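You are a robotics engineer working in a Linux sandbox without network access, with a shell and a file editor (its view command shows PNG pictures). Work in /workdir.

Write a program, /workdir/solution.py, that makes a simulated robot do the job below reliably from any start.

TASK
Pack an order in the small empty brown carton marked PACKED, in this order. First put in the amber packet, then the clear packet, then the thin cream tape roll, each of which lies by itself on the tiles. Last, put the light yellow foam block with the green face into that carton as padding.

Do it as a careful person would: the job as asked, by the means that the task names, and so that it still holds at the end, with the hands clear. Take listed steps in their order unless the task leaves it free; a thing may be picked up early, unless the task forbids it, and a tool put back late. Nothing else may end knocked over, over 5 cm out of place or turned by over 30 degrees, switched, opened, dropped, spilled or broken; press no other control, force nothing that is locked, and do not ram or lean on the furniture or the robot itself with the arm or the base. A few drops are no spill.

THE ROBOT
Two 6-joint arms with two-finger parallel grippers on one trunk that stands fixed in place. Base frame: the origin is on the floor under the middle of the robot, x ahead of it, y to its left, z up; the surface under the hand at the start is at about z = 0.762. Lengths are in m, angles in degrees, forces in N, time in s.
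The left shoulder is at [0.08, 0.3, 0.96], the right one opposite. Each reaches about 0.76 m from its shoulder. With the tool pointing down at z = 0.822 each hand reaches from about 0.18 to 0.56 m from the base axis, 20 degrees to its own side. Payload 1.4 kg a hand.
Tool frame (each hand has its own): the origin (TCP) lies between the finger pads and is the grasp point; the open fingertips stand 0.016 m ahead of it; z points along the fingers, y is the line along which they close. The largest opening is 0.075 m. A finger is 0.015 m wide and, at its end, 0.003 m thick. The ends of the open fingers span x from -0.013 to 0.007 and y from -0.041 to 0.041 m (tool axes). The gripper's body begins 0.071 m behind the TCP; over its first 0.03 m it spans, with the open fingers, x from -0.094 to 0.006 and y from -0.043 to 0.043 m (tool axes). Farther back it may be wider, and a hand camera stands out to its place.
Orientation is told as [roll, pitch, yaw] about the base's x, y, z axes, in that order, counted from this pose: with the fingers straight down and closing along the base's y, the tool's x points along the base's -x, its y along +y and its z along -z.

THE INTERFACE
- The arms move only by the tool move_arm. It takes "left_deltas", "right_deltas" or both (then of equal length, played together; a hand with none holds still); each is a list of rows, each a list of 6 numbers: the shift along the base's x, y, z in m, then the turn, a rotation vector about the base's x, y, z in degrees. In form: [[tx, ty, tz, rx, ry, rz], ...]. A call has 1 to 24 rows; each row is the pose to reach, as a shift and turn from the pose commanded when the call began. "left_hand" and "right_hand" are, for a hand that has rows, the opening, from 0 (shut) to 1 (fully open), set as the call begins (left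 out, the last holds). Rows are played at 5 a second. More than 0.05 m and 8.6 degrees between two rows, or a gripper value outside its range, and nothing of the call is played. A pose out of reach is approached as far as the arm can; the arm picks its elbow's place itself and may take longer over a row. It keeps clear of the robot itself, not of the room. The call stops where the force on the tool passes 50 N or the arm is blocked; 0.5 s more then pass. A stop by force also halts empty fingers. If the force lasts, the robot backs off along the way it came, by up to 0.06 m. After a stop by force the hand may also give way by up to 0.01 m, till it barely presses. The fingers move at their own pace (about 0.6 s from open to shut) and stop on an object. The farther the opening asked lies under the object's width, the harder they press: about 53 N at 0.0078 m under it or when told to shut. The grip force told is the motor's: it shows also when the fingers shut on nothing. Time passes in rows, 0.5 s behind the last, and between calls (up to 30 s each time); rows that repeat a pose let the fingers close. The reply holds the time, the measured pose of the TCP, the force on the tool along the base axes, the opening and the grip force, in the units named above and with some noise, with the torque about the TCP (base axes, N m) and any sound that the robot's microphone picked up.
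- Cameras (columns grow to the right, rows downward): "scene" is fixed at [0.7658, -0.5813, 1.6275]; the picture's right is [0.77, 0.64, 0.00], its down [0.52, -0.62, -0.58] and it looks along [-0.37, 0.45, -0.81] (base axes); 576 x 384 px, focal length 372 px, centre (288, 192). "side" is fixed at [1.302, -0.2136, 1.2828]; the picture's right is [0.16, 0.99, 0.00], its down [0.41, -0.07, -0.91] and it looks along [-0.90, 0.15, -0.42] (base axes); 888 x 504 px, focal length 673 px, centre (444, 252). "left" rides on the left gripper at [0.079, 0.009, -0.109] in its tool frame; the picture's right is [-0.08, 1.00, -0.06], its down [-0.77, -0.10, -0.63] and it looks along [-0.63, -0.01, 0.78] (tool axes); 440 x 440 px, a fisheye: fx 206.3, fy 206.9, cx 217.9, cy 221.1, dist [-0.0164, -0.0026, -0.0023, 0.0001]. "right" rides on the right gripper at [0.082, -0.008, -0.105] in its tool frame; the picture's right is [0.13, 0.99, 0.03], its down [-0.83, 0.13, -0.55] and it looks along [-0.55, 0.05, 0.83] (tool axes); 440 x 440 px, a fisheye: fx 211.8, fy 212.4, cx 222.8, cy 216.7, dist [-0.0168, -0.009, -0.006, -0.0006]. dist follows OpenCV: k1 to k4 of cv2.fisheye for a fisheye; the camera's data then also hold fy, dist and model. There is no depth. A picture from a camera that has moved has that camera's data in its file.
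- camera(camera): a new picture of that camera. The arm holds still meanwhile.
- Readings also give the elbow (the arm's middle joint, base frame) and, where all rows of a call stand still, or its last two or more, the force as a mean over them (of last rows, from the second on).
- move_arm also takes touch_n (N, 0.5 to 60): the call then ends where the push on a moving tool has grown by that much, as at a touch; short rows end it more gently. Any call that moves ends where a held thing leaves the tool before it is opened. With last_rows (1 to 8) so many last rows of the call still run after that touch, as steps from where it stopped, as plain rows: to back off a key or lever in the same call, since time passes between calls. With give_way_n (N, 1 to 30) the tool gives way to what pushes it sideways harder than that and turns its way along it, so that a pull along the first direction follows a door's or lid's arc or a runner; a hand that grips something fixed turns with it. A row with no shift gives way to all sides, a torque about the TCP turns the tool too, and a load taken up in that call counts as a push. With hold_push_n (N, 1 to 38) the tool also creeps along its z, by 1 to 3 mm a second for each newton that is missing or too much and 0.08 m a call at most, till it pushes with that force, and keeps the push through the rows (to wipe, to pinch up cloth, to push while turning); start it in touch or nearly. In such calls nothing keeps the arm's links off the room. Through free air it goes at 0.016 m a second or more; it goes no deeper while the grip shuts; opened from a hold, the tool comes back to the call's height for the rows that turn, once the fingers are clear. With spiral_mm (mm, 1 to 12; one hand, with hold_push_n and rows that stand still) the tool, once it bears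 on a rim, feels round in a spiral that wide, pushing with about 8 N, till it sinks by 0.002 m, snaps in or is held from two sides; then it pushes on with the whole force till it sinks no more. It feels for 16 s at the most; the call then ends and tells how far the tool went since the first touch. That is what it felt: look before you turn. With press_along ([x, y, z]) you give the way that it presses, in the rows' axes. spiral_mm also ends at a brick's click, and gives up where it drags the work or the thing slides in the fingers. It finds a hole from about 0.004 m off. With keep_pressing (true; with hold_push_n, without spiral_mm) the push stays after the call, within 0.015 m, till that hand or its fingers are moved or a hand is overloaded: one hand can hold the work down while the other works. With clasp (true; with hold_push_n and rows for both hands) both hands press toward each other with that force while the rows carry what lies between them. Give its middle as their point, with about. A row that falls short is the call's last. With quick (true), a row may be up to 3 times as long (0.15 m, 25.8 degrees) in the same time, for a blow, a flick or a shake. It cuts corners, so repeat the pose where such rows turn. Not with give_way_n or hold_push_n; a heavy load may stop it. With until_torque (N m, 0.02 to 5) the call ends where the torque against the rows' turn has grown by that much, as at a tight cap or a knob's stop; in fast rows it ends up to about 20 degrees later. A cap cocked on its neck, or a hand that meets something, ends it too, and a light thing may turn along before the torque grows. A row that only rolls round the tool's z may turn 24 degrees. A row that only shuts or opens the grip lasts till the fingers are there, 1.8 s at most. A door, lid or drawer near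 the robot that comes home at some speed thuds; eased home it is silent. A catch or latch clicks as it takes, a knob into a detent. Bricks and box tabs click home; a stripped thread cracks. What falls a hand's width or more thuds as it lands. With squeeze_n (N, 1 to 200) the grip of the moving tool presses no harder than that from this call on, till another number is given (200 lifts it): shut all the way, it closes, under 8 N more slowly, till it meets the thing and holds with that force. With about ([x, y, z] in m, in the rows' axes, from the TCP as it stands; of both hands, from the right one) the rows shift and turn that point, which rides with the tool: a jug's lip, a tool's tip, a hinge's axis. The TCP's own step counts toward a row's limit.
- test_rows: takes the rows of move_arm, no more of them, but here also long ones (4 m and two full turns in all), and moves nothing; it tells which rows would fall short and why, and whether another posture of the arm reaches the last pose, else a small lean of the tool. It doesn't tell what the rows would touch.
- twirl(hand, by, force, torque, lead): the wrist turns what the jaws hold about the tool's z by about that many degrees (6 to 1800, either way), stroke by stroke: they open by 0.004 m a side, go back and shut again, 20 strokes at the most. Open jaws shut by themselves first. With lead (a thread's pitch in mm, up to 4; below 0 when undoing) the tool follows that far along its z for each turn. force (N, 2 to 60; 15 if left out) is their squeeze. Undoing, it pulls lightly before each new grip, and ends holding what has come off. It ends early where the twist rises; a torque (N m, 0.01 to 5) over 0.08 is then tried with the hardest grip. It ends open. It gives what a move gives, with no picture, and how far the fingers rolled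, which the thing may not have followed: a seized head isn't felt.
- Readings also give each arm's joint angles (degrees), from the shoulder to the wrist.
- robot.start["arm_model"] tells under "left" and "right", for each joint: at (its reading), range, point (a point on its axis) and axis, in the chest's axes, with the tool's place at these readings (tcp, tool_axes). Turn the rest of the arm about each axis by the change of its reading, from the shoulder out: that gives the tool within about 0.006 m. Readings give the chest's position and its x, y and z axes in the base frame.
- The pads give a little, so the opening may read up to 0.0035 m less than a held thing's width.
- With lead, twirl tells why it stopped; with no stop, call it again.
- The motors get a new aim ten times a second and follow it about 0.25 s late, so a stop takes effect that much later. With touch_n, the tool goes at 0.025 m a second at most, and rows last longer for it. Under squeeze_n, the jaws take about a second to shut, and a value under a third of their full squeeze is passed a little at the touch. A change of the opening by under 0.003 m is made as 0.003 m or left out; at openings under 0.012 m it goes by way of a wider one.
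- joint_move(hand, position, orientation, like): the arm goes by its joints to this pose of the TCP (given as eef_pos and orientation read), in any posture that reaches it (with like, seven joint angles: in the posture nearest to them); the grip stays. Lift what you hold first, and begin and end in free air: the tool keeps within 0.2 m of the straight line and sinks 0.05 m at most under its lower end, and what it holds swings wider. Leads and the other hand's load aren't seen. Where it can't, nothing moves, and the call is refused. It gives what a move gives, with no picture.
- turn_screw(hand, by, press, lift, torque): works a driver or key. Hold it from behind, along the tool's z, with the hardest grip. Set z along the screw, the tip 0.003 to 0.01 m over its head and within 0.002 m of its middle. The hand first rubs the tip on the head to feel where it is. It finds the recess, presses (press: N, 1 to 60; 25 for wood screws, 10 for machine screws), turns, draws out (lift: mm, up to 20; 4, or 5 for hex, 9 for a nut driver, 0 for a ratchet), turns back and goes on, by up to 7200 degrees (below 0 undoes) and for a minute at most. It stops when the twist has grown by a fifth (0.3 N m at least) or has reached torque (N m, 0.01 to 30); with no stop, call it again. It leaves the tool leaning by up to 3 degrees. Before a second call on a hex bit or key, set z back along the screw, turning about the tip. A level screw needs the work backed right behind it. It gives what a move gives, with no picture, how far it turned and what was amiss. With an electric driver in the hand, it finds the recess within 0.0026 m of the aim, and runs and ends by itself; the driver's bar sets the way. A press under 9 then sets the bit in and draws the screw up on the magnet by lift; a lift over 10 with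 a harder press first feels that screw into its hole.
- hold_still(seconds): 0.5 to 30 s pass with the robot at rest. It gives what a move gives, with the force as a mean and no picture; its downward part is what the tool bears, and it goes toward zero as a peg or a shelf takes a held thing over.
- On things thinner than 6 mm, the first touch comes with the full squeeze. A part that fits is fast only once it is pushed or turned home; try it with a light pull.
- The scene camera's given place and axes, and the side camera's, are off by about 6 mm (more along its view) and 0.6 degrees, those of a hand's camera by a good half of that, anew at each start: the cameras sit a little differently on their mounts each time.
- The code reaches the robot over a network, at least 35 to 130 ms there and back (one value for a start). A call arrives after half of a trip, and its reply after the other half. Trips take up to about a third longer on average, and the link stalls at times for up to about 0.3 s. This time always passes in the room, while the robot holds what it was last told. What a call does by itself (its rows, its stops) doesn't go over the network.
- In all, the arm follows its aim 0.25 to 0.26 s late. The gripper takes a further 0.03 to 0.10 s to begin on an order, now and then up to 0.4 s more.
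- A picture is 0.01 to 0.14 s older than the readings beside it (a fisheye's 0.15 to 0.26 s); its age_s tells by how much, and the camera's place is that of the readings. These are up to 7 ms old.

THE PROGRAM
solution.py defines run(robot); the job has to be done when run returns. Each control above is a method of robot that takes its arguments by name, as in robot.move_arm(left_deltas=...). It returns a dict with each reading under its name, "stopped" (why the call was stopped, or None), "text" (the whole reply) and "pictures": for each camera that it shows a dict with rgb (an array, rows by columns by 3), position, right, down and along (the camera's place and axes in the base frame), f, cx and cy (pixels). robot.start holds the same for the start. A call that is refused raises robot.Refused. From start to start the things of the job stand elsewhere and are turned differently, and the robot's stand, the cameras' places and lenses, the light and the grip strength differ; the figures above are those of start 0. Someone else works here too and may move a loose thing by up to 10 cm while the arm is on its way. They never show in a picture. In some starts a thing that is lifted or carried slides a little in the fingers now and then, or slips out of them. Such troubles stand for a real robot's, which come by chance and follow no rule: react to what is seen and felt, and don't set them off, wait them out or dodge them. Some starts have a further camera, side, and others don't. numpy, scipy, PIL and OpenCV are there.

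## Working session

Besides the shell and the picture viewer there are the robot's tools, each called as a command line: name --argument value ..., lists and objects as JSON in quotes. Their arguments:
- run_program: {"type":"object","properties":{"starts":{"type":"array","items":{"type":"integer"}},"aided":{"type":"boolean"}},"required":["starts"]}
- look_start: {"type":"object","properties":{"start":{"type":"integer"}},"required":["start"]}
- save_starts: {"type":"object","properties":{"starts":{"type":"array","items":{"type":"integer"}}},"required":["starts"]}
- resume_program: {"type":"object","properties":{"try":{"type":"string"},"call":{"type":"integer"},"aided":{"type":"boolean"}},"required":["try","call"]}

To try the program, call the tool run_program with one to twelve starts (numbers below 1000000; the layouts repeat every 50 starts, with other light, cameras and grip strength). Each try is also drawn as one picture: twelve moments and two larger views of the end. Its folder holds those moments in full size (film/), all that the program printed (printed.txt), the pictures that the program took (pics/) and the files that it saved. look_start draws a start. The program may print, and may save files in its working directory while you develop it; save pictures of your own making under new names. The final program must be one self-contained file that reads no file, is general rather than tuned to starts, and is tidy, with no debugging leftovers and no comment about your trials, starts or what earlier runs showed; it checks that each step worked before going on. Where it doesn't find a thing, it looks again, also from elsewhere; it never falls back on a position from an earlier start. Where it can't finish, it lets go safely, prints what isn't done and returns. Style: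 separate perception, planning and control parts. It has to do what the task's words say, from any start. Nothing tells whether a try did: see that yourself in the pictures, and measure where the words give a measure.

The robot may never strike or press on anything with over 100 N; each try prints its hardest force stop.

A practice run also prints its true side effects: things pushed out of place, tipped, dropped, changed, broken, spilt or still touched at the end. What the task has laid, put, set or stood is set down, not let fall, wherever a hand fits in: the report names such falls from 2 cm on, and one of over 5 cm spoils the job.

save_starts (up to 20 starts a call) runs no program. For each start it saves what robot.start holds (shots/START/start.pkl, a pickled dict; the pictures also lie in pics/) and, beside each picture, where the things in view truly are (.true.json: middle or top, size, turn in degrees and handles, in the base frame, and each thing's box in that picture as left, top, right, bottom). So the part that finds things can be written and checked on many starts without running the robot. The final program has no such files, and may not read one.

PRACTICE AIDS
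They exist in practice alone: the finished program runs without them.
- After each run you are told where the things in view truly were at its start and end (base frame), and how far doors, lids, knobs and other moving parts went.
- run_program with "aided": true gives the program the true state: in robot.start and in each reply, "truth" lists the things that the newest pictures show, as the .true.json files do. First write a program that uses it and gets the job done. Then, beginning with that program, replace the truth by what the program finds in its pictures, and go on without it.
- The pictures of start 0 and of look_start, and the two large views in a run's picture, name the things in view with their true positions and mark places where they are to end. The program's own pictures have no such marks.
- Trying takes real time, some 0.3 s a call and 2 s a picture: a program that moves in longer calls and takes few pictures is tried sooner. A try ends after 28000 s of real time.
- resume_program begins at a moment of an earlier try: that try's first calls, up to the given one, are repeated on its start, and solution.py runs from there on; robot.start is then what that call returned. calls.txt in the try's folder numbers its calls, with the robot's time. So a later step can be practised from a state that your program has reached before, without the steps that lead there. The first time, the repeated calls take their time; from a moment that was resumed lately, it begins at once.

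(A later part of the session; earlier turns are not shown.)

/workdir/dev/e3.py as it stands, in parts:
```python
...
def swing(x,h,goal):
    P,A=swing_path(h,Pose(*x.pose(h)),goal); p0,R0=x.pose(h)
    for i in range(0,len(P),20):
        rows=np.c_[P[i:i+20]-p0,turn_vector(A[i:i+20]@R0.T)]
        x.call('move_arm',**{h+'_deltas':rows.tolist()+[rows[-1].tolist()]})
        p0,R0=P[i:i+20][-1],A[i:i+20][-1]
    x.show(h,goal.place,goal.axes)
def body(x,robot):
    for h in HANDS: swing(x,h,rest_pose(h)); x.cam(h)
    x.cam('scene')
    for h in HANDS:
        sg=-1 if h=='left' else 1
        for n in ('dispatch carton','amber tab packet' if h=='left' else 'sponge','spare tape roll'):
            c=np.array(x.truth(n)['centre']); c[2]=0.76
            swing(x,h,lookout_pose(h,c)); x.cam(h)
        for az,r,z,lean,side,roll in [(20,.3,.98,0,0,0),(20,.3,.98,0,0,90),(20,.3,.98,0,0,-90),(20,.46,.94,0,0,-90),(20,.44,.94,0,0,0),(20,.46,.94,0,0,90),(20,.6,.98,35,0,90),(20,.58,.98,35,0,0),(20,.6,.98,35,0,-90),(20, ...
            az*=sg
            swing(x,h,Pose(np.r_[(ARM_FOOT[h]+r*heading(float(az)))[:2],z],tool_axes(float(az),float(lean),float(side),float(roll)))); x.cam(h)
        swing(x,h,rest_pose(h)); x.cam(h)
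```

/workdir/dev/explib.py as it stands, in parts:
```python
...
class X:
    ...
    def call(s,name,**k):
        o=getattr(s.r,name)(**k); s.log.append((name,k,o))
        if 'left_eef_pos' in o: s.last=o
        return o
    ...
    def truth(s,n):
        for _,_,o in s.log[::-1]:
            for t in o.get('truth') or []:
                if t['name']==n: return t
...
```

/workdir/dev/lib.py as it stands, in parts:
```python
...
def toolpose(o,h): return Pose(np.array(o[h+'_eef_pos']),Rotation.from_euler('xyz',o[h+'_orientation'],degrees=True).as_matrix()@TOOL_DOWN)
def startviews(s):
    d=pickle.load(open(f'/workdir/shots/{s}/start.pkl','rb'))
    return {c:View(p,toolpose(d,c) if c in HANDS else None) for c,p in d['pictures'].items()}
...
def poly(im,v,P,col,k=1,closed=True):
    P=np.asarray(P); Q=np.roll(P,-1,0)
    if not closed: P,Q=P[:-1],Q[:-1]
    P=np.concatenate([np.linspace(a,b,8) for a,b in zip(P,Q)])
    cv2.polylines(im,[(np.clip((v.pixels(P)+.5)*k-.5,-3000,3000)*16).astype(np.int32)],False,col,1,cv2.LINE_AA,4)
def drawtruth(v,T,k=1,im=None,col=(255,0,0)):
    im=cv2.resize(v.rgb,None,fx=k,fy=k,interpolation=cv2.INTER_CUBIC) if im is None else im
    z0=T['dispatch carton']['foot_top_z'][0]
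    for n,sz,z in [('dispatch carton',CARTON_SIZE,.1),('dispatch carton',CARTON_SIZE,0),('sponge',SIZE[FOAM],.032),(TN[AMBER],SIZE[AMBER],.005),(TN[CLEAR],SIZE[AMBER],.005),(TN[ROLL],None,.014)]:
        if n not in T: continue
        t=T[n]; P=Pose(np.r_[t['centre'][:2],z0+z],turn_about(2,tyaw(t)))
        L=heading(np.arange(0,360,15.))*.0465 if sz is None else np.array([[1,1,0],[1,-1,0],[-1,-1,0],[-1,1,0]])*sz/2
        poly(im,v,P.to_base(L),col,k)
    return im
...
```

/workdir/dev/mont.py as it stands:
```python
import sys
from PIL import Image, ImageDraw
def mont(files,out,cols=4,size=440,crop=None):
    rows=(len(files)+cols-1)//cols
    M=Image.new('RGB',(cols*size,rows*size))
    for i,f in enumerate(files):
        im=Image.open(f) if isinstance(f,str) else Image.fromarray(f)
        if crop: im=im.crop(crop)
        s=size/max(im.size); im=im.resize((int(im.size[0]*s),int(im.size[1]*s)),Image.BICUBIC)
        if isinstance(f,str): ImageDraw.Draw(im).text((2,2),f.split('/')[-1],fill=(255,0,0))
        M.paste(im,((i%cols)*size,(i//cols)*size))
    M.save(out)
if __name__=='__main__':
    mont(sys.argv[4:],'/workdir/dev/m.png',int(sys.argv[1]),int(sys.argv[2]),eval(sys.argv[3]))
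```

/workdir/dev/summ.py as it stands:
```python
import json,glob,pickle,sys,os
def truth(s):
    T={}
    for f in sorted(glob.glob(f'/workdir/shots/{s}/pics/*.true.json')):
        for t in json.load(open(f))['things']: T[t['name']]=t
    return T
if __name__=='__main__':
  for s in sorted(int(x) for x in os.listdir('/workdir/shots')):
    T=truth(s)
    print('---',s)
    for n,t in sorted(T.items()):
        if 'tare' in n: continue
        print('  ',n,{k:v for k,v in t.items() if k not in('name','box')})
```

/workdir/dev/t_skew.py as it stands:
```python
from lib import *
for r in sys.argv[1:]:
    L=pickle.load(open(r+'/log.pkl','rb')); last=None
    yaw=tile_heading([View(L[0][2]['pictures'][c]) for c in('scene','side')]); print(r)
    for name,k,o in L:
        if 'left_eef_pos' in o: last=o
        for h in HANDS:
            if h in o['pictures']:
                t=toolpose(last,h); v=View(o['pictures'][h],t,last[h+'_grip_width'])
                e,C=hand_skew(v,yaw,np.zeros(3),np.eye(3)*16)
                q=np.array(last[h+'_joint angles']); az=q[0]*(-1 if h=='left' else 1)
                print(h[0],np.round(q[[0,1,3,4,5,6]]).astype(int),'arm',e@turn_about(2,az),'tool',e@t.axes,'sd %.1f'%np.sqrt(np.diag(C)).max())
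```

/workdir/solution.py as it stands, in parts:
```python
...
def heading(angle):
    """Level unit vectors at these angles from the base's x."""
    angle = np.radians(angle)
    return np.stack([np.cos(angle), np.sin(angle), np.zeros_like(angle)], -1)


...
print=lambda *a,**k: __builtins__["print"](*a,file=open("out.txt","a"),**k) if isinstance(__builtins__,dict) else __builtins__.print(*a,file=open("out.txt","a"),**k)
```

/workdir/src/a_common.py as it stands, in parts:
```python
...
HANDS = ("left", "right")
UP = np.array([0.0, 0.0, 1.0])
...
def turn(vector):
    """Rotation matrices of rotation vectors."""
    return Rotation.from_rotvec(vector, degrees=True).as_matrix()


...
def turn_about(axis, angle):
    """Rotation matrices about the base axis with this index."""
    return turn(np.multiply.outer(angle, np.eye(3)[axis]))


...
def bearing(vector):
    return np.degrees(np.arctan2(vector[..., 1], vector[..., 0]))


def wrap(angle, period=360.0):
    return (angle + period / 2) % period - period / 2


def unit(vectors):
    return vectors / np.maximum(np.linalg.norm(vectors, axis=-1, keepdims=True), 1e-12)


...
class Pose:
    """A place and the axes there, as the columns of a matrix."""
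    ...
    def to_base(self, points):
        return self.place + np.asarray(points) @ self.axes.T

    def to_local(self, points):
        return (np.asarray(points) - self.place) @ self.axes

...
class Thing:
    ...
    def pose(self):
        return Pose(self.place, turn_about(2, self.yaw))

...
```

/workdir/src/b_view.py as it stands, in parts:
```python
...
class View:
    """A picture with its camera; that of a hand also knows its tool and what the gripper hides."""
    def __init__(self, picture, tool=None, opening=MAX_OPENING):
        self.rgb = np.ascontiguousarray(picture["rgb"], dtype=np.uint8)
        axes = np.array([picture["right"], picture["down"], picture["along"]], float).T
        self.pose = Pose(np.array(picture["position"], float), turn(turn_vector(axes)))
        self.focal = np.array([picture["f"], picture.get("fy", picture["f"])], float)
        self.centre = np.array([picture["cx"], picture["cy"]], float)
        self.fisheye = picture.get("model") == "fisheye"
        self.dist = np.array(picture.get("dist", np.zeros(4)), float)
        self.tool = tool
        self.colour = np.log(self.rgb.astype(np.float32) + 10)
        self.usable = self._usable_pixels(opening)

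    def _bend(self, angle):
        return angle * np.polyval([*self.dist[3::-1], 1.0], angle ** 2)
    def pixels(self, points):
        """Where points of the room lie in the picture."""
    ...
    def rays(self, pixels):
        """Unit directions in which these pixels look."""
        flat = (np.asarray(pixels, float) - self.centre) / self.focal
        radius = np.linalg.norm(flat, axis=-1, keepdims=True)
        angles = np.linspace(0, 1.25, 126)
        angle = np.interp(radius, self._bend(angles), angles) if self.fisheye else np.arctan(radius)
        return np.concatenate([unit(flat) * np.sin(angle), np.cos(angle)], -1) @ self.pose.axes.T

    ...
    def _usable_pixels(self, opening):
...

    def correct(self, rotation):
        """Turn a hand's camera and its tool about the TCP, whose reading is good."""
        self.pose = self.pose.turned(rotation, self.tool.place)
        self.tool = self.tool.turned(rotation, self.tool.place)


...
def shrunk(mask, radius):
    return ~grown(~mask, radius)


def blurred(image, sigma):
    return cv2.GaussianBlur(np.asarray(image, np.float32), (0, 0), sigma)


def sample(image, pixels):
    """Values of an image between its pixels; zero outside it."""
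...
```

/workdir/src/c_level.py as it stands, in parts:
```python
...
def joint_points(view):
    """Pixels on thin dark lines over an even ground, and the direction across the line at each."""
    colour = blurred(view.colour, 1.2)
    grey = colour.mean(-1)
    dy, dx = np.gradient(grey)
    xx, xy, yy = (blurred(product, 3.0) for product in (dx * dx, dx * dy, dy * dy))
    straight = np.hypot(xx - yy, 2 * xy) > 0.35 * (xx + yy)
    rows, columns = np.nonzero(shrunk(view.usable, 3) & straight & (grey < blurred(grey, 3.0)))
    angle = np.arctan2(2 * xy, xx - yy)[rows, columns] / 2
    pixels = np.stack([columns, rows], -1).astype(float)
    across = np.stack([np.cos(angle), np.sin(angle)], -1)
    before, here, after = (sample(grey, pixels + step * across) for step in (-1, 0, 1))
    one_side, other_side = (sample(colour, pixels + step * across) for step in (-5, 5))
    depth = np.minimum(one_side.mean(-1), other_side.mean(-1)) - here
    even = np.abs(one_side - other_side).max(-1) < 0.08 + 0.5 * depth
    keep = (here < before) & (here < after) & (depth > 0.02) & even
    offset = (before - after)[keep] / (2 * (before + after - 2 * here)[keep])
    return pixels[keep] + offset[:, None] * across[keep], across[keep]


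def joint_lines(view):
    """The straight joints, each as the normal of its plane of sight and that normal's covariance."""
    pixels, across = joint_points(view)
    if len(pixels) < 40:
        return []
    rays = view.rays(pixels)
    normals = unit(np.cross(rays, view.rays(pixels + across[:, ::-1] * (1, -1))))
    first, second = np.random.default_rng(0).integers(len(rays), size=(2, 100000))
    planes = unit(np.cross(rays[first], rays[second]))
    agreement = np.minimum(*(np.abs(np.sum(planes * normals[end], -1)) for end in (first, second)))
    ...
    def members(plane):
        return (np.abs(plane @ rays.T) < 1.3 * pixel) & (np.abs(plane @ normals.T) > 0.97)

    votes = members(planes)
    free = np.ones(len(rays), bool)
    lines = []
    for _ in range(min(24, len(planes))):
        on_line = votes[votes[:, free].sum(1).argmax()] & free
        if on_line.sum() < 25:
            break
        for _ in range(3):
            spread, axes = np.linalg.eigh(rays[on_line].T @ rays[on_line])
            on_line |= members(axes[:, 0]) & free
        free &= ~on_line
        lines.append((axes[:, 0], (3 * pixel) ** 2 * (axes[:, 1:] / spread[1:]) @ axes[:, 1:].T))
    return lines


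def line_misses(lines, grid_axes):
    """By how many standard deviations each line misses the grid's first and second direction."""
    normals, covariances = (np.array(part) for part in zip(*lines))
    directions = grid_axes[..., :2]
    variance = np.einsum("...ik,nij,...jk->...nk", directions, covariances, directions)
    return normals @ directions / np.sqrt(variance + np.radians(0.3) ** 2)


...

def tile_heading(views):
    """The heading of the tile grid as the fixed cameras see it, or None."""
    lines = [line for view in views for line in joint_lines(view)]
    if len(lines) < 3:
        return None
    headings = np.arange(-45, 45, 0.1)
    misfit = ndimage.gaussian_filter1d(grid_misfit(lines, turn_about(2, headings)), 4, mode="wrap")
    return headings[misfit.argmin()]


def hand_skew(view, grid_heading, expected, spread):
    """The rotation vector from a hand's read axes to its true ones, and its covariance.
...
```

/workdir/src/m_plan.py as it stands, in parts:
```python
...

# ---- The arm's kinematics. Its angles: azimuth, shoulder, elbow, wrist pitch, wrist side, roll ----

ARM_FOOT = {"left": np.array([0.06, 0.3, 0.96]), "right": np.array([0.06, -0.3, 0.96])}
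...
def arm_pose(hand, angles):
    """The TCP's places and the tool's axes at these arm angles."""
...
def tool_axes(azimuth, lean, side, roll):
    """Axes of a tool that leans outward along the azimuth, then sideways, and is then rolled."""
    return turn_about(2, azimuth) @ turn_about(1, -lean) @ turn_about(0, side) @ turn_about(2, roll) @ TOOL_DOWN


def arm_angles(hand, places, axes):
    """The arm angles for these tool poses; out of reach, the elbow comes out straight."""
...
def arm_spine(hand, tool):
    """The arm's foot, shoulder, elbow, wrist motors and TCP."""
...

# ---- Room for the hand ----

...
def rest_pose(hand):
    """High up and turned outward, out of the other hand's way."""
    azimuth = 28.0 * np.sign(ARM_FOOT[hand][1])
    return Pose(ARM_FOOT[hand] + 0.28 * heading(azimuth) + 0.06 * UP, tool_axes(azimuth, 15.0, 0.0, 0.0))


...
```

```bash
cd /workdir/dev; python3 t_skew.py ../runs/004_start10 ../runs/004_start11 | sed 's/tool \[[^]]*\]//' | paste - - ; cut -d' ' -f4- ../runs/004_start6/out.txt | sed 's/ w 0.*//; s/^[a-z]* \[[^]]*\]//' | head -18 | paste - -
```

```text
../runs/004_start10	l [ 0 27 94 60 90  0] arm [-0.6  7.6  1.6]  sd 0.5
r [ 0 27 93 60 90  0] arm [-1.  -2.6 -3.2]  sd 1.1	l [-28  -1  95  71  90  -1] arm [-1.   7.8  1.4]  sd 0.5
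r [-28  -2  97  70  90   0] arm [ 0.5 -1.3 -2. ]  sd 0.6	l [48 26 74 43 91  2] arm [0.9 6.7 1.6]  sd 1.9
l [24 42 41 79 90 -1] arm [-0.7  8.4  0.4]  sd 0.9	l [54 30 65 71 90  1] arm [-0.6  2.6  2.2]  sd 3.9
l [20 16 85 78 90 -1] arm [-1.6  4.9  0.4]  sd 0.8	l [11  7 97 77 90 81] arm [-0.6  7.8  1.6]  sd 0.7
l [ 28   7  97  76  90 -80] arm [-1.6  7.6  2. ]  sd 0.6	l [ 25  46  50  79  90 -85] arm [-6.1  6.4  0.6]  sd 0.7
l [18 49 47 79 85 -2] arm [-1.5  7.7  0.4]  sd 0.9	l [12 39 61 80 84 83] arm [-1.6  8.2  0.6]  sd 0.6
l [15 45 49 51 87 86] arm [-2.7  8.8  0.2]  sd 0.6	l [20 61 17 66 90  1] arm [-2.7  8.4 -0.4]  sd 0.8
l [ 25  49  48  50  93 -86] arm [-4.6  6.   0.8]  sd 0.9	l [ 28  43  46  79 113   7] arm [-1.9  8.   0.4]  sd 0.7
l [13 41 49 77 69 -7] arm [-4.8  8.1  0.4]  sd 0.5	l [-28  -2  96  71  89  -1] arm [-1.   7.8  1.4]  sd 0.5
r [ 5 37 49 77 90  0] arm [-1.3 -0.7 -2.4]  sd 0.6	r [ 11   0 100  70  90   0] arm [-0.2 -1.2 -3.2]  sd 1.5
r [ 36  -1 100  64  90  -1] arm [ 1.1 -0.6 -2. ]  sd 1.0	r [20 15 87 77 90  0] arm [ 0.1 -0.9 -2.4]  sd 0.7
r [ 28   8  97  76  90 -81] arm [-1.1  0.8 -2. ]  sd 0.9	r [12  7 98 76 90 81] arm [ 0.5 -0.7 -2.2]  sd 1.0
r [14 46 48 86 90 84] arm [-0.1 -0.6 -2.6]  sd 2.3	r [17 50 42 88 90 46] arm [ 1.8 -0.3 -2.2]  sd 1.8
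r [ 25  48  48  85  90 -85] arm [ 0.2 -0.5 -2.6]  sd 0.8	r [ 25  47  48  50  93 -86] arm [ 1.5 -2.  -2.6]  sd 1.5
r [ 21  60  18  67  91 -10] arm [ 0.1  0.4 -1.4]  sd 0.6	r [15 49 46 51 88 86] arm [-2.7  0.9 -1.2]  sd 0.9
r [12 42 47 79 68 -7] arm [ 0.   0.2 -2. ]  sd 1.4	r [ 27  42  48  78 111   6] arm [ 0.5 -1.6 -2.4]  sd 0.7
r [-27  -2  96  71  91   1] arm [ 0.6 -1.1 -2. ]  sd 0.6	../runs/004_start11
l [ 0 27 93 60 90  0] arm [ 0.8 -1.   5.4]  sd 0.6	r [ 0 27 93 60 89  0] arm [ 0.6  0.  -6.6]  sd 0.7
l [-27  -1  96  70  90   1] arm [-1.3 -1.2  5.2]  sd 0.6	r [-28  -2  97  69  90   0] arm [ 2.2 -0.7 -6.8]  sd 0.6
l [27 32 60 57 90  0] arm [-3.1  3.8  0.8]  sd 1.7	l [11 40 47 77 90  0] arm [-0.5  0.3  6. ]  sd 0.7
l [43 22 75 68 90  0] arm [-0.2 -0.7  5.6]  sd 0.8	l [21 16 86 77 90  1] arm [ 1.  -0.9  5.4]  sd 0.6
l [11  7 96 77 90 81] arm [ 0.7 -3.3  5. ]  sd 0.7	l [ 28   7  97  76  90 -81] arm [-0.1 -1.4  6. ]  sd 1.2
l [ 26  45  50  84  90 -84] arm [-1.1  1.4  4.8]  sd 1.4	l [ 24  50  42  88  90 -56] arm [ 1.5 -0.4  5.4]  sd 1.7
l [14 47 50 83 90 84] arm [1.5 0.4 5.4]  sd 2.0	l [15 47 48 50 88 86] arm [-6.1 -0.4  5.4]  sd 1.1
l [19 60 18 66 89 10] arm [ 6.6 -6.8 -4.8]  sd 1.1	l [ 25  48  49  49  93 -86] arm [-0.2 -2.5 -6.8]  sd 2.5
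l [ 28  43  46  80 112   7] arm [ 0.2 -2.6  5.2]  sd 1.1	l [13 41 50 77 69 -6] arm [0.1 1.3 5.4]  sd 1.1
l [-28  -2  95  71  89  -1] arm [-1.1 -0.8  5.4]  sd 0.6	r [26 34 56 60 90  0] arm [ 3.1 -0.9 -6.2]  sd 0.8
r [ 6 10 90 63 90  0] arm [ 3.6  1.4 -5.8]  sd 0.9	r [41 16 80 67 90  0] arm [ 3.7 -0.6 -5.2]  sd 1.6
r [21 16 86 78 90  0] arm [-0.4 -0.9 -7.2]  sd 0.6	r [ 28   7  98  76  90 -81] arm [ 0.4  0.3 -7.2]  sd 1.3
r [12  7 97 76 90 81] arm [-1.8  0.2 -7.2]  sd 0.4	r [14 47 47 86 90 85] arm [-0.3  0.3 -7.4]  sd 0.4
r [16 50 42 88 90 49] arm [-0.7 -0.8 -7.4]  sd 1.6	r [ 26  47  50  84  90 -84] arm [ 5.   0.7 -6.8]  sd 1.8
r [ 25  48  45  52  92 -86] arm [-2.3  3.5 -5.4]  sd 0.8	r [20 60 18 67 90 -1] arm [ 1.1  0.  -5.8]  sd 1.1
r [15 48 49 49 87 86] arm [-0.8  0.8 -5.8]  sd 0.9	r [12 42 48 78 68 -8] arm [ 0.8  1.9 -6.6]  sd 1.0
r [ 27  41  49  77 111   6] arm [-0.9 -1.8 -6.4]  sd 0.5	r [-27  -2  96  70  91   1] arm [ 2.1 -1.  -7. ]  sd 0.6
 err [ 0.5 -1.8 -3. ] [-0.   0.2  0.2] F [2.2, 0.5, 0.3]	 err [ 1.  -1.7 -0.5] [-0.6  0.2 -0.2] F [3.6, -0.2, 1.0]
 err [-3.2  3.6  3.4] [-0.2  0.1 -0.4] F [-3.6, 3.0, -1.4]	 err [ 3.  -3.1  2.2] [ 0.  -0.4  0.1] F [-7.4, 4.1, -4.0]
 err [ 1.9  0.8 -3.1] [ 0.6  0.6 -0. ] F [0.0, 0.3, -0.2]	 err [-1.5 -2.3 -0.3] [-0.1 -0.7  0.1] F [4.7, -2.3, 1.7]
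 err [-0.7  1.5 -0.3] [ 0.   0.1 -0.5] F [0.4, 0.0, -0.5]	 err [-0.1  3.5  1.9] [0.3 0.1 1. ] F [-3.0, 2.2, -1.6]
 err [-1.8 -3.4  2.6] [-0.  -0.3 -0.3] F [-9.6, 5.9, -3.3]	 err [4.1 5.5 1.2] [ -0.2  -1.  -45.9] F [-1.5, 0.1, 0.2]
 err [-1.2  0.2 -9.2] [-0.1  0.5 -0.1] F [6.8, -0.7, 2.1]	 err [-0.3  3.5  4. ] [ 0.2 -0.4  0.7] F [-1.9, 0.5, -0.8]
 err [ 0.9 -5.3  2. ] [-14.    4.9  20.2] F [-2.5, 1.4, 0.1]	 err [  0.9   0.8 -13.3] [0.3 0.6 0.1] F [4.7, -0.6, 0.8]
 err [-0.2 -1.1  1.7] [ 1.3  0.9 -0.5] F [0.0, 0.1, -1.5]	 err [-1.5 -1.4  2.6] [0.6 0.4 1.1] F [-1.9, -0.1, -1.5]
 err [ 3.7 -1.4  5.9] [ 0.  -0.9 -1.2] F [5.5, 1.5, 3.5]	 err [-7.5 -2.1  0.9] [0.5 0.1 0.4] F [-1.2, -1.0, -0.3]
```

```bash
cd /workdir/dev; cat >> lib.py <<'E'
def skew_axes(h,t):
    az,sh,el,pi=arm_angles(h,t.place,t.axes)[:4]
    A=turn_about(2,az)@turn_about(1,sh+el+pi-180)
    return np.stack([UP,A[:,1],A[:,0],-t.axes[:,2]],1)
def runviews(r,verbose=False):
    L=pickle.load(open(r+'/log.pkl','rb')); last=None; T={}
    yaw=tile_heading([View(p) for c,p in L[0][2]['pictures'].items() if c not in HANDS])
    S={h:[np.zeros(4),np.diag([1.,4,1.5,4])**2] for h in HANDS}
    for i,(name,k,o) in enumerate(L):
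        if 'left_eef_pos' in o: last=o
        for t in o.get('truth') or []: T[t['name']]=t
        for h,p in o['pictures'].items():
            if h not in HANDS: yield i,h,View(p),dict(T),last; continue
            t=toolpose(last,h); v=View(p,t,last[h+'_grip_width']); x,P=S[h]; J=skew_axes(h,t)
            m,C=J@x,J@P@J.T+np.eye(3)*0.6**2
            e,C2=hand_skew(v,yaw,m,C); K=P@J.T@np.linalg.inv(C)
            S[h]=[x+K@(e-m),P+K@(C2-C)@K.T]
            if verbose: print(h[0],S[h][0],e-m)
            v.correct(turn(e)); yield i,h,v,dict(T),last
E
cat > t_v.py <<'E'
from lib import *
tiles=[]
for i,h,v,T,_ in runviews(sys.argv[1]):
    if h==sys.argv[2]:
        im=drawtruth(v,T); px,_=joint_points(v); p=px.round().astype(int); im[p[:,1],p[:,0]]=(0,0,255); tiles.append(im[:330])
cv2.imwrite('m.png',np.vstack([np.hstack(tiles[i:i+4]) for i in (1,5,9,13)])[...,::-1])
E
python3 t_v.py ../runs/004_start10 left
```

```text
(no output)
```

View /workdir/dev/m.png

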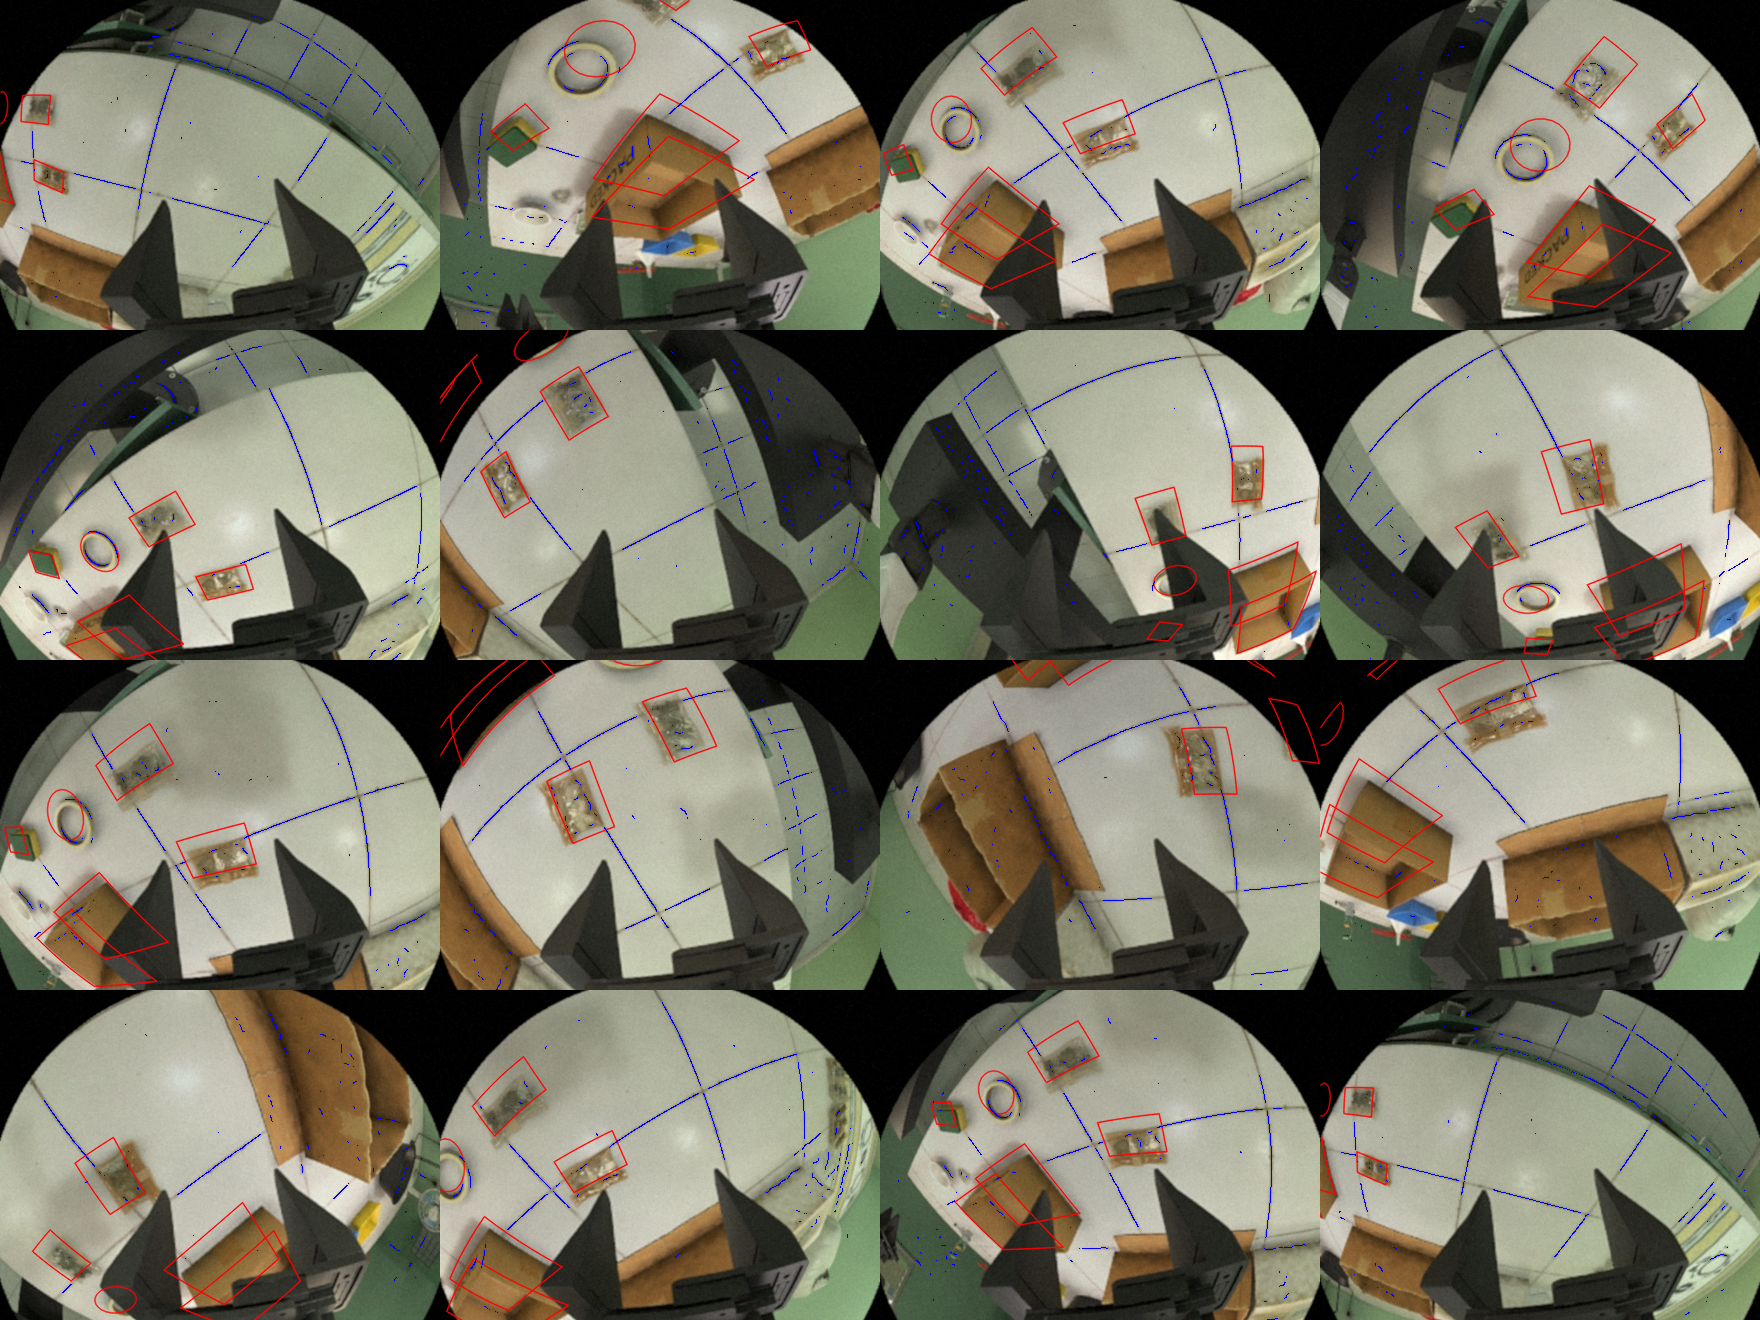

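```bash
cd /workdir/dev; cat > t_off.py <<'E'
from lib import *
V=startviews(10); tiles=[]
null=np.array([0,.93,-1.21,1.27,0,0])
for c in('scene','side'):
    v=V[c]; k=2; im=cv2.resize((255*(v.rgb/255)**.7).astype(np.uint8),None,fx=k,fy=k,interpolation=cv2.INTER_CUBIC)
    t=V['left'].tool; S=arm_spine('left',t); poly(im,v,S,(255,0,0),k,False)
    t2=Pose(*arm_pose('left',arm_angles('left',t.place,t.axes)+7.6*null)); poly(im,v,arm_spine('left',t2),(0,255,0),k,False)
    uv=v.pixels(S)*k; c0=uv.mean(0); r=np.ptp(uv,axis=0).max()*.7; s=220/r
    tiles.append(cv2.warpAffine(im,np.array([[s,0,220-s*c0[0]],[0,s,220-s*c0[1]]]),(440,440),flags=cv2.INTER_AREA))
L=pickle.load(open('../runs/004_start10/log.pkl','rb')); T=truth(10); n=0
for name,k,o in L:
    if 'left_eef_pos' in o: last=o
    if 'left' in o['pictures']:
        n+=1
        if n not in(2,3,4,5,9,13): continue
        t=toolpose(last,'left'); v=View(o['pictures']['left'],t); q=arm_angles('left',t.place,t.axes)
        t2=Pose(*arm_pose('left',q+7.7*null+[0,0,0,0,-.8,1.5])); print(q,(t2.place-t.place)*1000)
        v.pose=Pose(t2.to_base(t.to_local(v.pose.place)),t2.axes@t.axes.T@v.pose.axes); tiles.append(drawtruth(v,T))
mont(tiles,'m.png',4,440)
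E
python3 t_off.py
```

```text
[28.1 -1.  95.3 70.6 -0.3 -0.9] [ 0.5 -3.7  7.4]
[-48.2  25.7  73.5  43.3   1.    1.5] [ -3.9  -0.9 -19.5]
[-24.1  42.1  40.8  78.8  -0.2  -0.7] [-13.2   2.1 -17. ]
[-54.1  29.6  64.7  71.    0.    1.2] [-6.7  3.3 -9. ]
[-25.3  45.4  49.5  79.2   0.2 -85.1] [-12.9   3.4 -16.7]
[-20.2  61.5  16.3  66.7   0.3   0.6] [-20.6   3.9 -33.2]
```

View /workdir/dev/m.png

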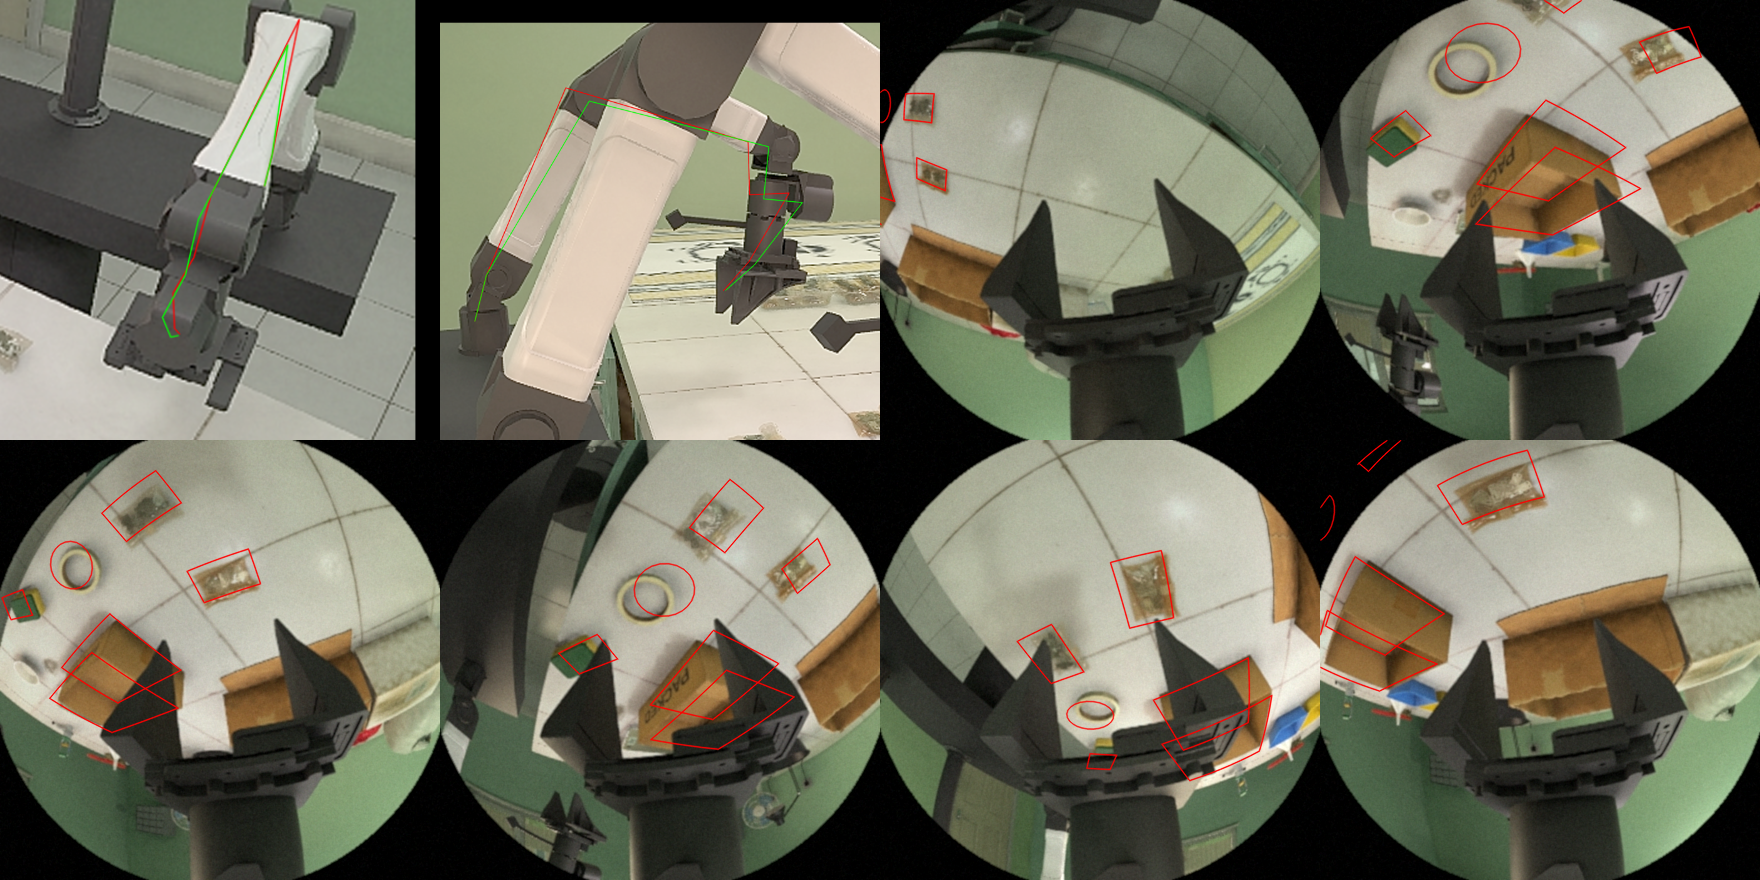

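```bash
cd /workdir/src; python3 - <<'E'
s=open('m_plan.py').read()
i=s.index("# ---- The arm's kinematics"); j=s.index("# ---- Room for the hand")
open('a_kin.py','w').write(s[i:j]); open('m_plan.py','w').write(s[:i]+s[j:])
s=open('c_level.py').read()
s=s.replace('''    """The straight joints, each as the normal of its plane of sight and that normal's covariance."""''','''    """The straight joints, each as the rays to its two ends and the number of its pixels."""''')
s=s.replace('''            spread, axes = np.linalg.eigh(rays[on_line].T @ rays[on_line])
            on_line |= members(axes[:, 0]) & free
        free &= ~on_line
        lines.append((axes[:, 0], (3 * pixel) ** 2 * (axes[:, 1:] / spread[1:]) @ axes[:, 1:].T))
''','''            normal, along, _ = np.linalg.eigh(rays[on_line].T @ rays[on_line])[1].T
            on_line |= members(normal) & free
        free &= ~on_line
        reach = 1.7 * np.std(rays[on_line] @ along) * along
        lines.append((unit(rays[on_line].mean(0) + np.array([-reach, reach])), on_line.sum()))
''')
s=s.replace('''    keep = (here < before) & (here < after) & (depth > 0.02) & even
''','''    ground = (one_side + other_side) / 2 - view.white
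    plain = (np.ptp(ground, axis=-1) < 0.25) & (ground.mean(-1) > -1.1)
    keep = (here < before) & (here < after) & (depth > 0.02) & even & plain
''')
s=s[:s.index('def line_misses')]
s+='''def tile_heading(views):
    """The heading of the tile grid, to within a quarter turn, that most of these views' joints have."""
    headings = np.arange(-45, 45, 0.2)
    support = -1e-6 * np.abs(headings)
    for view in views:
        for ends, count in joint_lines(view):
            support += count * np.exp(-wrap(bearing(np.cross(*ends)) - headings, 90) ** 2 / 4)
    return headings[support.argmax()]


'''
open('c_level.py','w').write(s)
s=open('b_view.py').read()
s=s.replace('''        self.usable = self._usable_pixels(opening)
''','''        self.usable = self._usable_pixels(opening)
        self.white = self._tile_colour()
''')
s=s.replace('''    def correct(self''','''    def _tile_colour(self):
        """The tiles are most of what is bright in a picture."""
        colours = self.colour[self.usable][::7]
        grey = colours.mean(-1)
        low, high = np.percentile(grey, (70, 92))
        return np.median(colours[(grey >= low) & (grey <= high)], axis=0)

    def correct(self''')
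open('b_view.py','w').write(s)
E
cd ../dev; cat > ba.py <<'E'
from lib import *
def load(r):
    L=pickle.load(open(r+'/log.pkl','rb')); V=[]; T={}
    for name,k,o in L:
        if 'left_eef_pos' in o: last=o
        for t in o.get('truth') or []: T[t['name']]=t
        for h,p in o['pictures'].items():
            V.append((h,View(p,toolpose(last,h),last[h+'_grip_width']) if h in HANDS else View(p)))
    return V,T
def fit(V,T,gain=0.03,quad=0.0,free=0.0):
    yaw0=tile_heading([v for h,v in V if h not in HANDS][:2]); z0=0.76
    HV=[(h,v) for h,v in V if h in HANDS]
    hi=np.array([HANDS.index(h) for h,v in HV]); Q=np.array([arm_angles(h,v.tool.place,v.tool.axes) for h,v in HV])
    Q0=np.array([Q[hi==k][0] for k in(0,1)]); first=[np.flatnonzero(hi==k)[0] for k in(0,1)]
    cam=np.array([v.tool.to_local(v.pose.place) for h,v in HV]); P0=np.array([v.tool.place for h,v in HV])
    vi,E,N=zip(*[(i,e@v.tool.axes,n) for i,(h,v) in enumerate(HV) for e,n in joint_lines(v)]); vi,E,N=map(np.array,(vi,E,N))
    sig=np.hypot(5/210/np.sqrt(N),np.radians(.25))
    foot=np.array([ARM_FOOT[h] for h,v in HV])-ARM_FOOT['left']
    sd=np.r_[1.,.015,np.tile([3,5,6,6,3,5.],2),np.full(12,gain),np.full(12,quad),np.full(Q.size if free else 0,free)]
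    def poses(x):
        x=x*sd; d=Q-Q0[hi]
        q=Q+x[2:14].reshape(2,6)[hi]+x[14:26].reshape(2,6)[hi]*d+x[26:38].reshape(2,6)[hi]*d*d/57
        if free: q=q+x[38:].reshape(Q.shape)
        P,A=arm_pose('left',q); return P+foot,A
    def meas(x):
        P,A=poses(x); G=turn_about(2,yaw0+x[0]*sd[0]); z=z0+x[1]*sd[1]
        C=((P+np.einsum('nij,nj->ni',A,cam))@G)[vi]; R=E@A[vi].transpose(0,2,1)@G
        h=(C[:,2]-z)[:,None,None]; dn=np.maximum(-R[...,2:],.05)
        hit=C[:,None,:2]+h*R[...,:2]/dn; s=sig[:,None,None]*h*np.hypot(R[...,:2],dn)/dn**2
        return P,hit,s,dn[...,0].min(1)
    x=np.zeros(len(sd)); I=np.arange(len(vi))
    for scale in (12,6,3,2,2):
        P,hit,s,dn=meas(x); d=np.abs(hit[:,0]-hit[:,1]); k=d.argmin(1); ok=(d.min(1)<.25*d.max(1))&(dn>.25)
        c=hit[I,:,k].mean(1); tab=ok&(hit[:,:,0].max(1)>.44)&(hit[:,:,0].min(1)<1.)&(np.abs(hit[:,:,1]).min(1)<.65)
        key=np.where(tab,c+10*k,99); o=np.argsort(key); lab=np.empty(len(I),int); lab[o]=np.cumsum(np.r_[0,np.diff(key[o])>.05])
        m0=np.array([np.median(c[lab==l]) for l in range(lab.max()+1)])
        def res(y):
            x=y[:len(sd)]; m=m0+y[len(sd):]*.01; P,hit,s,_=meas(x); hit,s=hit[I,:,k],s[I,:,k]; w=s**-2
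            r1=((hit[:,0]-hit[:,1])/np.hypot(*s.T))[ok]; r2=(((hit*w).sum(1)/w.sum(1)-m[lab])*np.sqrt(w.sum(1)))[tab]
            r=np.r_[r1,r2]; res.r=(r1,r2)
            return np.r_[r/np.sqrt(1+(r/scale)**2),x,(P-P0)[first].ravel()/.003,y[len(sd):]*.1]
        y=optimize.least_squares(res,np.r_[x,m0*0],max_nfev=12).x; x=y[:len(sd)]
    r=res(y)
    print('gain',gain,'quad',quad,'free',free,'cost %.0f'%(r@r),'n',ok.sum(),tab.sum(),'pct',np.percentile(np.abs(res.r[0]),(50,75,90)),np.percentile(np.abs(res.r[1]),(50,75,90)),'z err %.1f'%(1000*(z0+x[1]*sd[1]-T['dispatch carton']['foot_top_z'][0])))
    return x*sd,poses(x),HV,[(int(k[lab==l][0]),round(float(m0[l]),3),int((lab==l).sum())) for l in range(lab.max())],P0
if __name__=='__main__':
  for r in sys.argv[1:]:
    V,T=load(r); print(r)
    fit(V,T,1e-6,1e-6); fit(V,T,.03,.02); fit(V,T,.03,1e-6,.3)
    x,(P,A),HV,M,P0=fit(V,T,.03,1e-6); print(x[2:14],x[14:26]*100); print(M); print('max tcp err',np.abs(P-P0).max(0)*1000)
  tiles=[]
  for (h,v),p,a in zip(HV,P,A):
    t2=Pose(p,a); v.pose=Pose(t2.to_base(v.tool.to_local(v.pose.place)),a@v.tool.axes.T@v.pose.axes); tiles.append(drawtruth(v,T)[:330])
  cv2.imwrite('m.png',np.vstack([np.hstack([tiles[i] for i in row]) for row in ((4,5,6,10),(14,15,19,21))])[...,::-1])
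E
python3 ba.py ../runs/004_start6 ../runs/004_start11 ../runs/004_start10
```

```text
../runs/004_start6
gain 1e-06 quad 1e-06 free 0.0 cost 394 n 209 136 pct [0.5 1.1 3. ] [1.2 2.6 6.3] z err -3.0
gain 0.03 quad 0.02 free 0.0 cost 323 n 208 143 pct [0.5 1.2 3.1] [0.6 1.6 5.9] z err -1.4
gain 0.03 quad 1e-06 free 0.3 cost 262 n 210 144 pct [0.3 0.8 3.1] [0.3 0.5 3.6] z err -1.8
gain 0.03 quad 1e-06 free 0.0 cost 332 n 208 140 pct [0.5 1.2 3.3] [0.8 1.7 6.3] z err -1.5
[-0.1 -3.2  3.3 -5.5  1.2  1.9 -0.4 -1.9  2.6 -3.7  0.2 -3.5] [-0.2  1.4 -1.5 -1.2 -1.4  0.1 -0.   1.  -1.  -0.6 -0.7 -0.2]
[(0, 0.513, 31), (0, 0.831, 17), (1, -0.542, 3), (1, -0.421, 8), (1, -0.242, 21), (1, 0.061, 32), (1, 0.356, 23), (1, 0.652, 5)]
max tcp err [12.6  5.2 15.8]
../runs/004_start11
gain 1e-06 quad 1e-06 free 0.0 cost 190 n 157 99 pct [0.3 0.7 1.5] [0.8 1.7 4. ] z err -6.0
gain 0.03 quad 0.02 free 0.0 cost 165 n 157 99 pct [0.3 0.6 1.6] [0.5 1.3 4.3] z err -6.0
gain 0.03 quad 1e-06 free 0.3 cost 124 n 157 99 pct [0.2 0.4 1.5] [0.2 0.5 0.7] z err -4.4
gain 0.03 quad 1e-06 free 0.0 cost 171 n 157 99 pct [0.3 0.6 1.5] [0.5 1.6 3.9] z err -6.0
[-0.  -1.   1.2 -0.8  1.1  5.2 -0.5 -1.2  1.7 -1.5 -0.4 -7.2] [-0.2  0.8 -1.  -0.9 -0.8 -0.2  0.5 -0.7 -1.1 -0.3 -0.4 -0.1]
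[(0, 0.55, 32), (0, 0.877, 7), (1, -0.465, 3), (1, -0.161, 20), (1, 0.143, 19), (1, 0.447, 18)]
max tcp err [5.9 6.  5.2]
../runs/004_start10
gain 1e-06 quad 1e-06 free 0.0 cost 319 n 186 117 pct [0.4 1.  2.3] [ 1.1  3.7 11.3] z err -7.2
gain 0.03 quad 0.02 free 0.0 cost 280 n 185 116 pct [0.4 0.9 1.8] [0.8 2.4 8.3] z err -8.8
gain 0.03 quad 1e-06 free 0.3 cost 237 n 186 117 pct [0.3 0.6 1.9] [0.3 0.7 7.4] z err -8.7
gain 0.03 quad 1e-06 free 0.0 cost 302 n 185 116 pct [0.4 1.  2.1] [0.9 3.  9.6] z err -8.5
[ 0.9  6.2 -9.3 10.7 -0.6  0.  -0.5  0.4  1.1 -1.8  0.4 -2.3] [ 0.5 -2.2 -2.5 -2.2  0.1 -0.4  0.3  1.2  0.9 -0.7  0.8 -0.1]
[(0, 0.508, 27), (0, 0.856, 16), (1, -0.548, 4), (1, -0.24, 15), (1, 0.065, 31), (1, 0.366, 23)]
max tcp err [23.8 14.8 28.4]
```

View /workdir/dev/m.png

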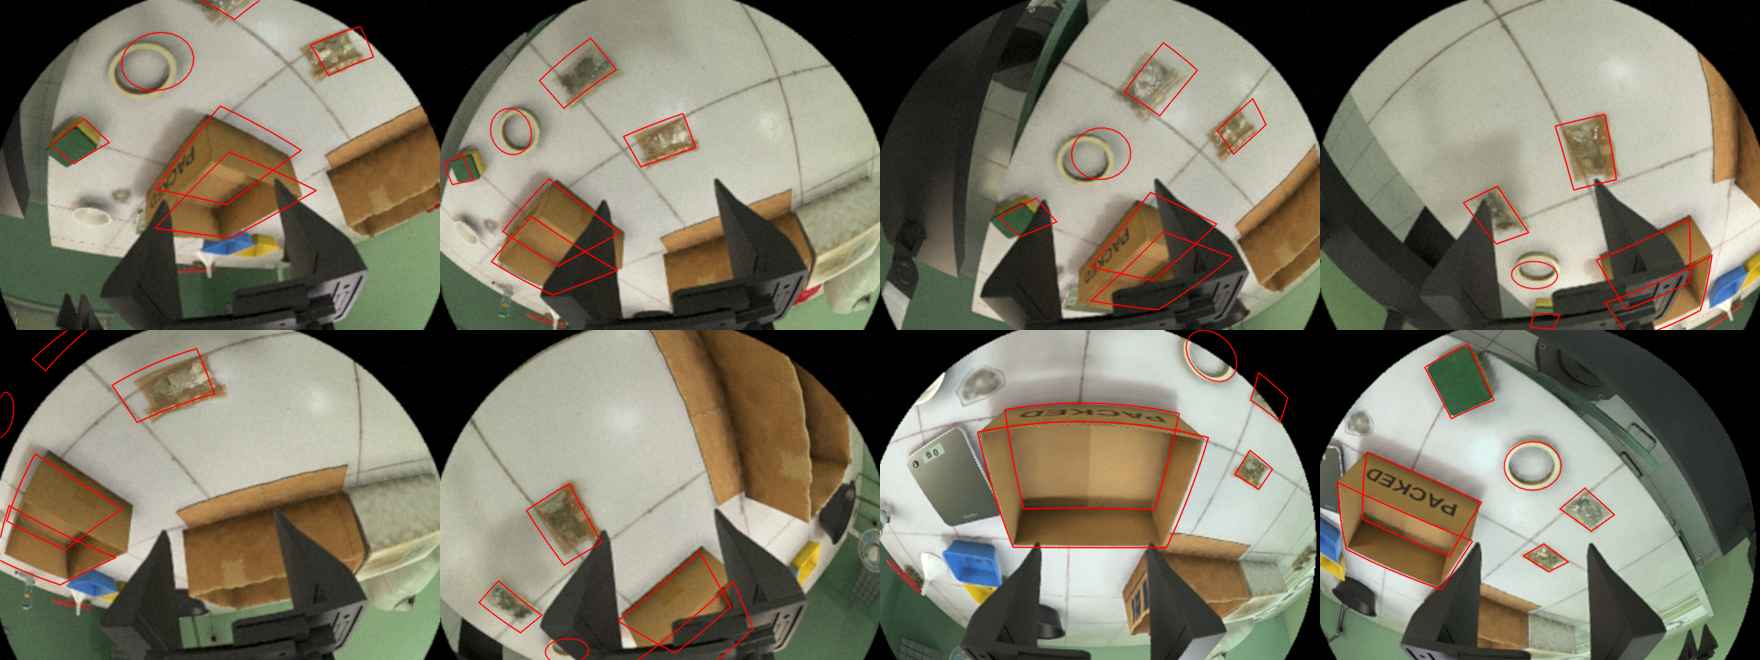

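```bash
cd /workdir/dev; python3 - <<'E'
s=open('e3.py').read()
s=s[:s.index('def body')]+'''def body(x,robot):
    def P(h,az,r=.42,z=1.0,lean=20.,roll=0.):
        az*=-1. if h=='left' else 1.
        return Pose(np.r_[(ARM_FOOT[h]+r*heading(az))[:2],z],tool_axes(az,lean,0.,roll))
    for h in HANDS: swing(x,h,rest_pose(h))
    for h in HANDS:
        for via in (P(h,20),P(h,60),P(h,45,z=1.08,lean=30.),P(h,45,z=.94,lean=10.)):
            swing(x,h,via); swing(x,h,P(h,45)); x.cam(h); x.call('hold_still',seconds=1.0); x.cam(h)
        swing(x,h,rest_pose(h))
'''
open('e4.py','w').write(s)
E
cat > quiet.py <<'E'
import builtins as _b
print=lambda *a,**k: _b.print(*a,file=open("out.txt","a"),**k)
E
cat ../src/a_*.py ../src/m_plan.py explib.py e4.py quiet.py > ../solution.py
cat > t_lag.py <<'E'
from lib import *
L=pickle.load(open(sys.argv[1]+'/log.pkl','rb')); ref={}
for name,k,o in L[1:]:
    if 'left_eef_pos' in o: last=o
    for h,p in o['pictures'].items():
        v=View(p,toolpose(last,h)); az=-45. if h=='left' else 45.
        F=Pose(np.r_[(ARM_FOOT[h]+.42*heading(az))[:2],.757],turn_about(2,az))
        g=np.stack([*np.meshgrid(np.arange(-.15,.15,.001),np.arange(-.25,.25,.001)),np.zeros((500,300))],-1); px=v.pixels(F.to_base(g))
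        im=blurred(sample(v.colour.mean(-1),px),3); im=np.clip(im-blurred(im,12),-.05,.05); m=shrunk(sample(v.usable&(v.colour.mean(-1)>v.white.mean()-.6),px)>.5,1).astype(np.uint8)
        ref.setdefault(h,im)
        best=max((cv2.findTransformECC(ref[h],im,np.array([[1,0,0],[0,1,d]],np.float32),cv2.MOTION_TRANSLATION,(3,100,1e-5),m,5) for d in (-15,0,15)),key=lambda r:r[0])
        print(h,last[h+'_joint angles'],p['age_s'],'shift radial/lateral mm',best[1][:,2],'%.2f'%best[0])
E
```

```text
(no output)
```

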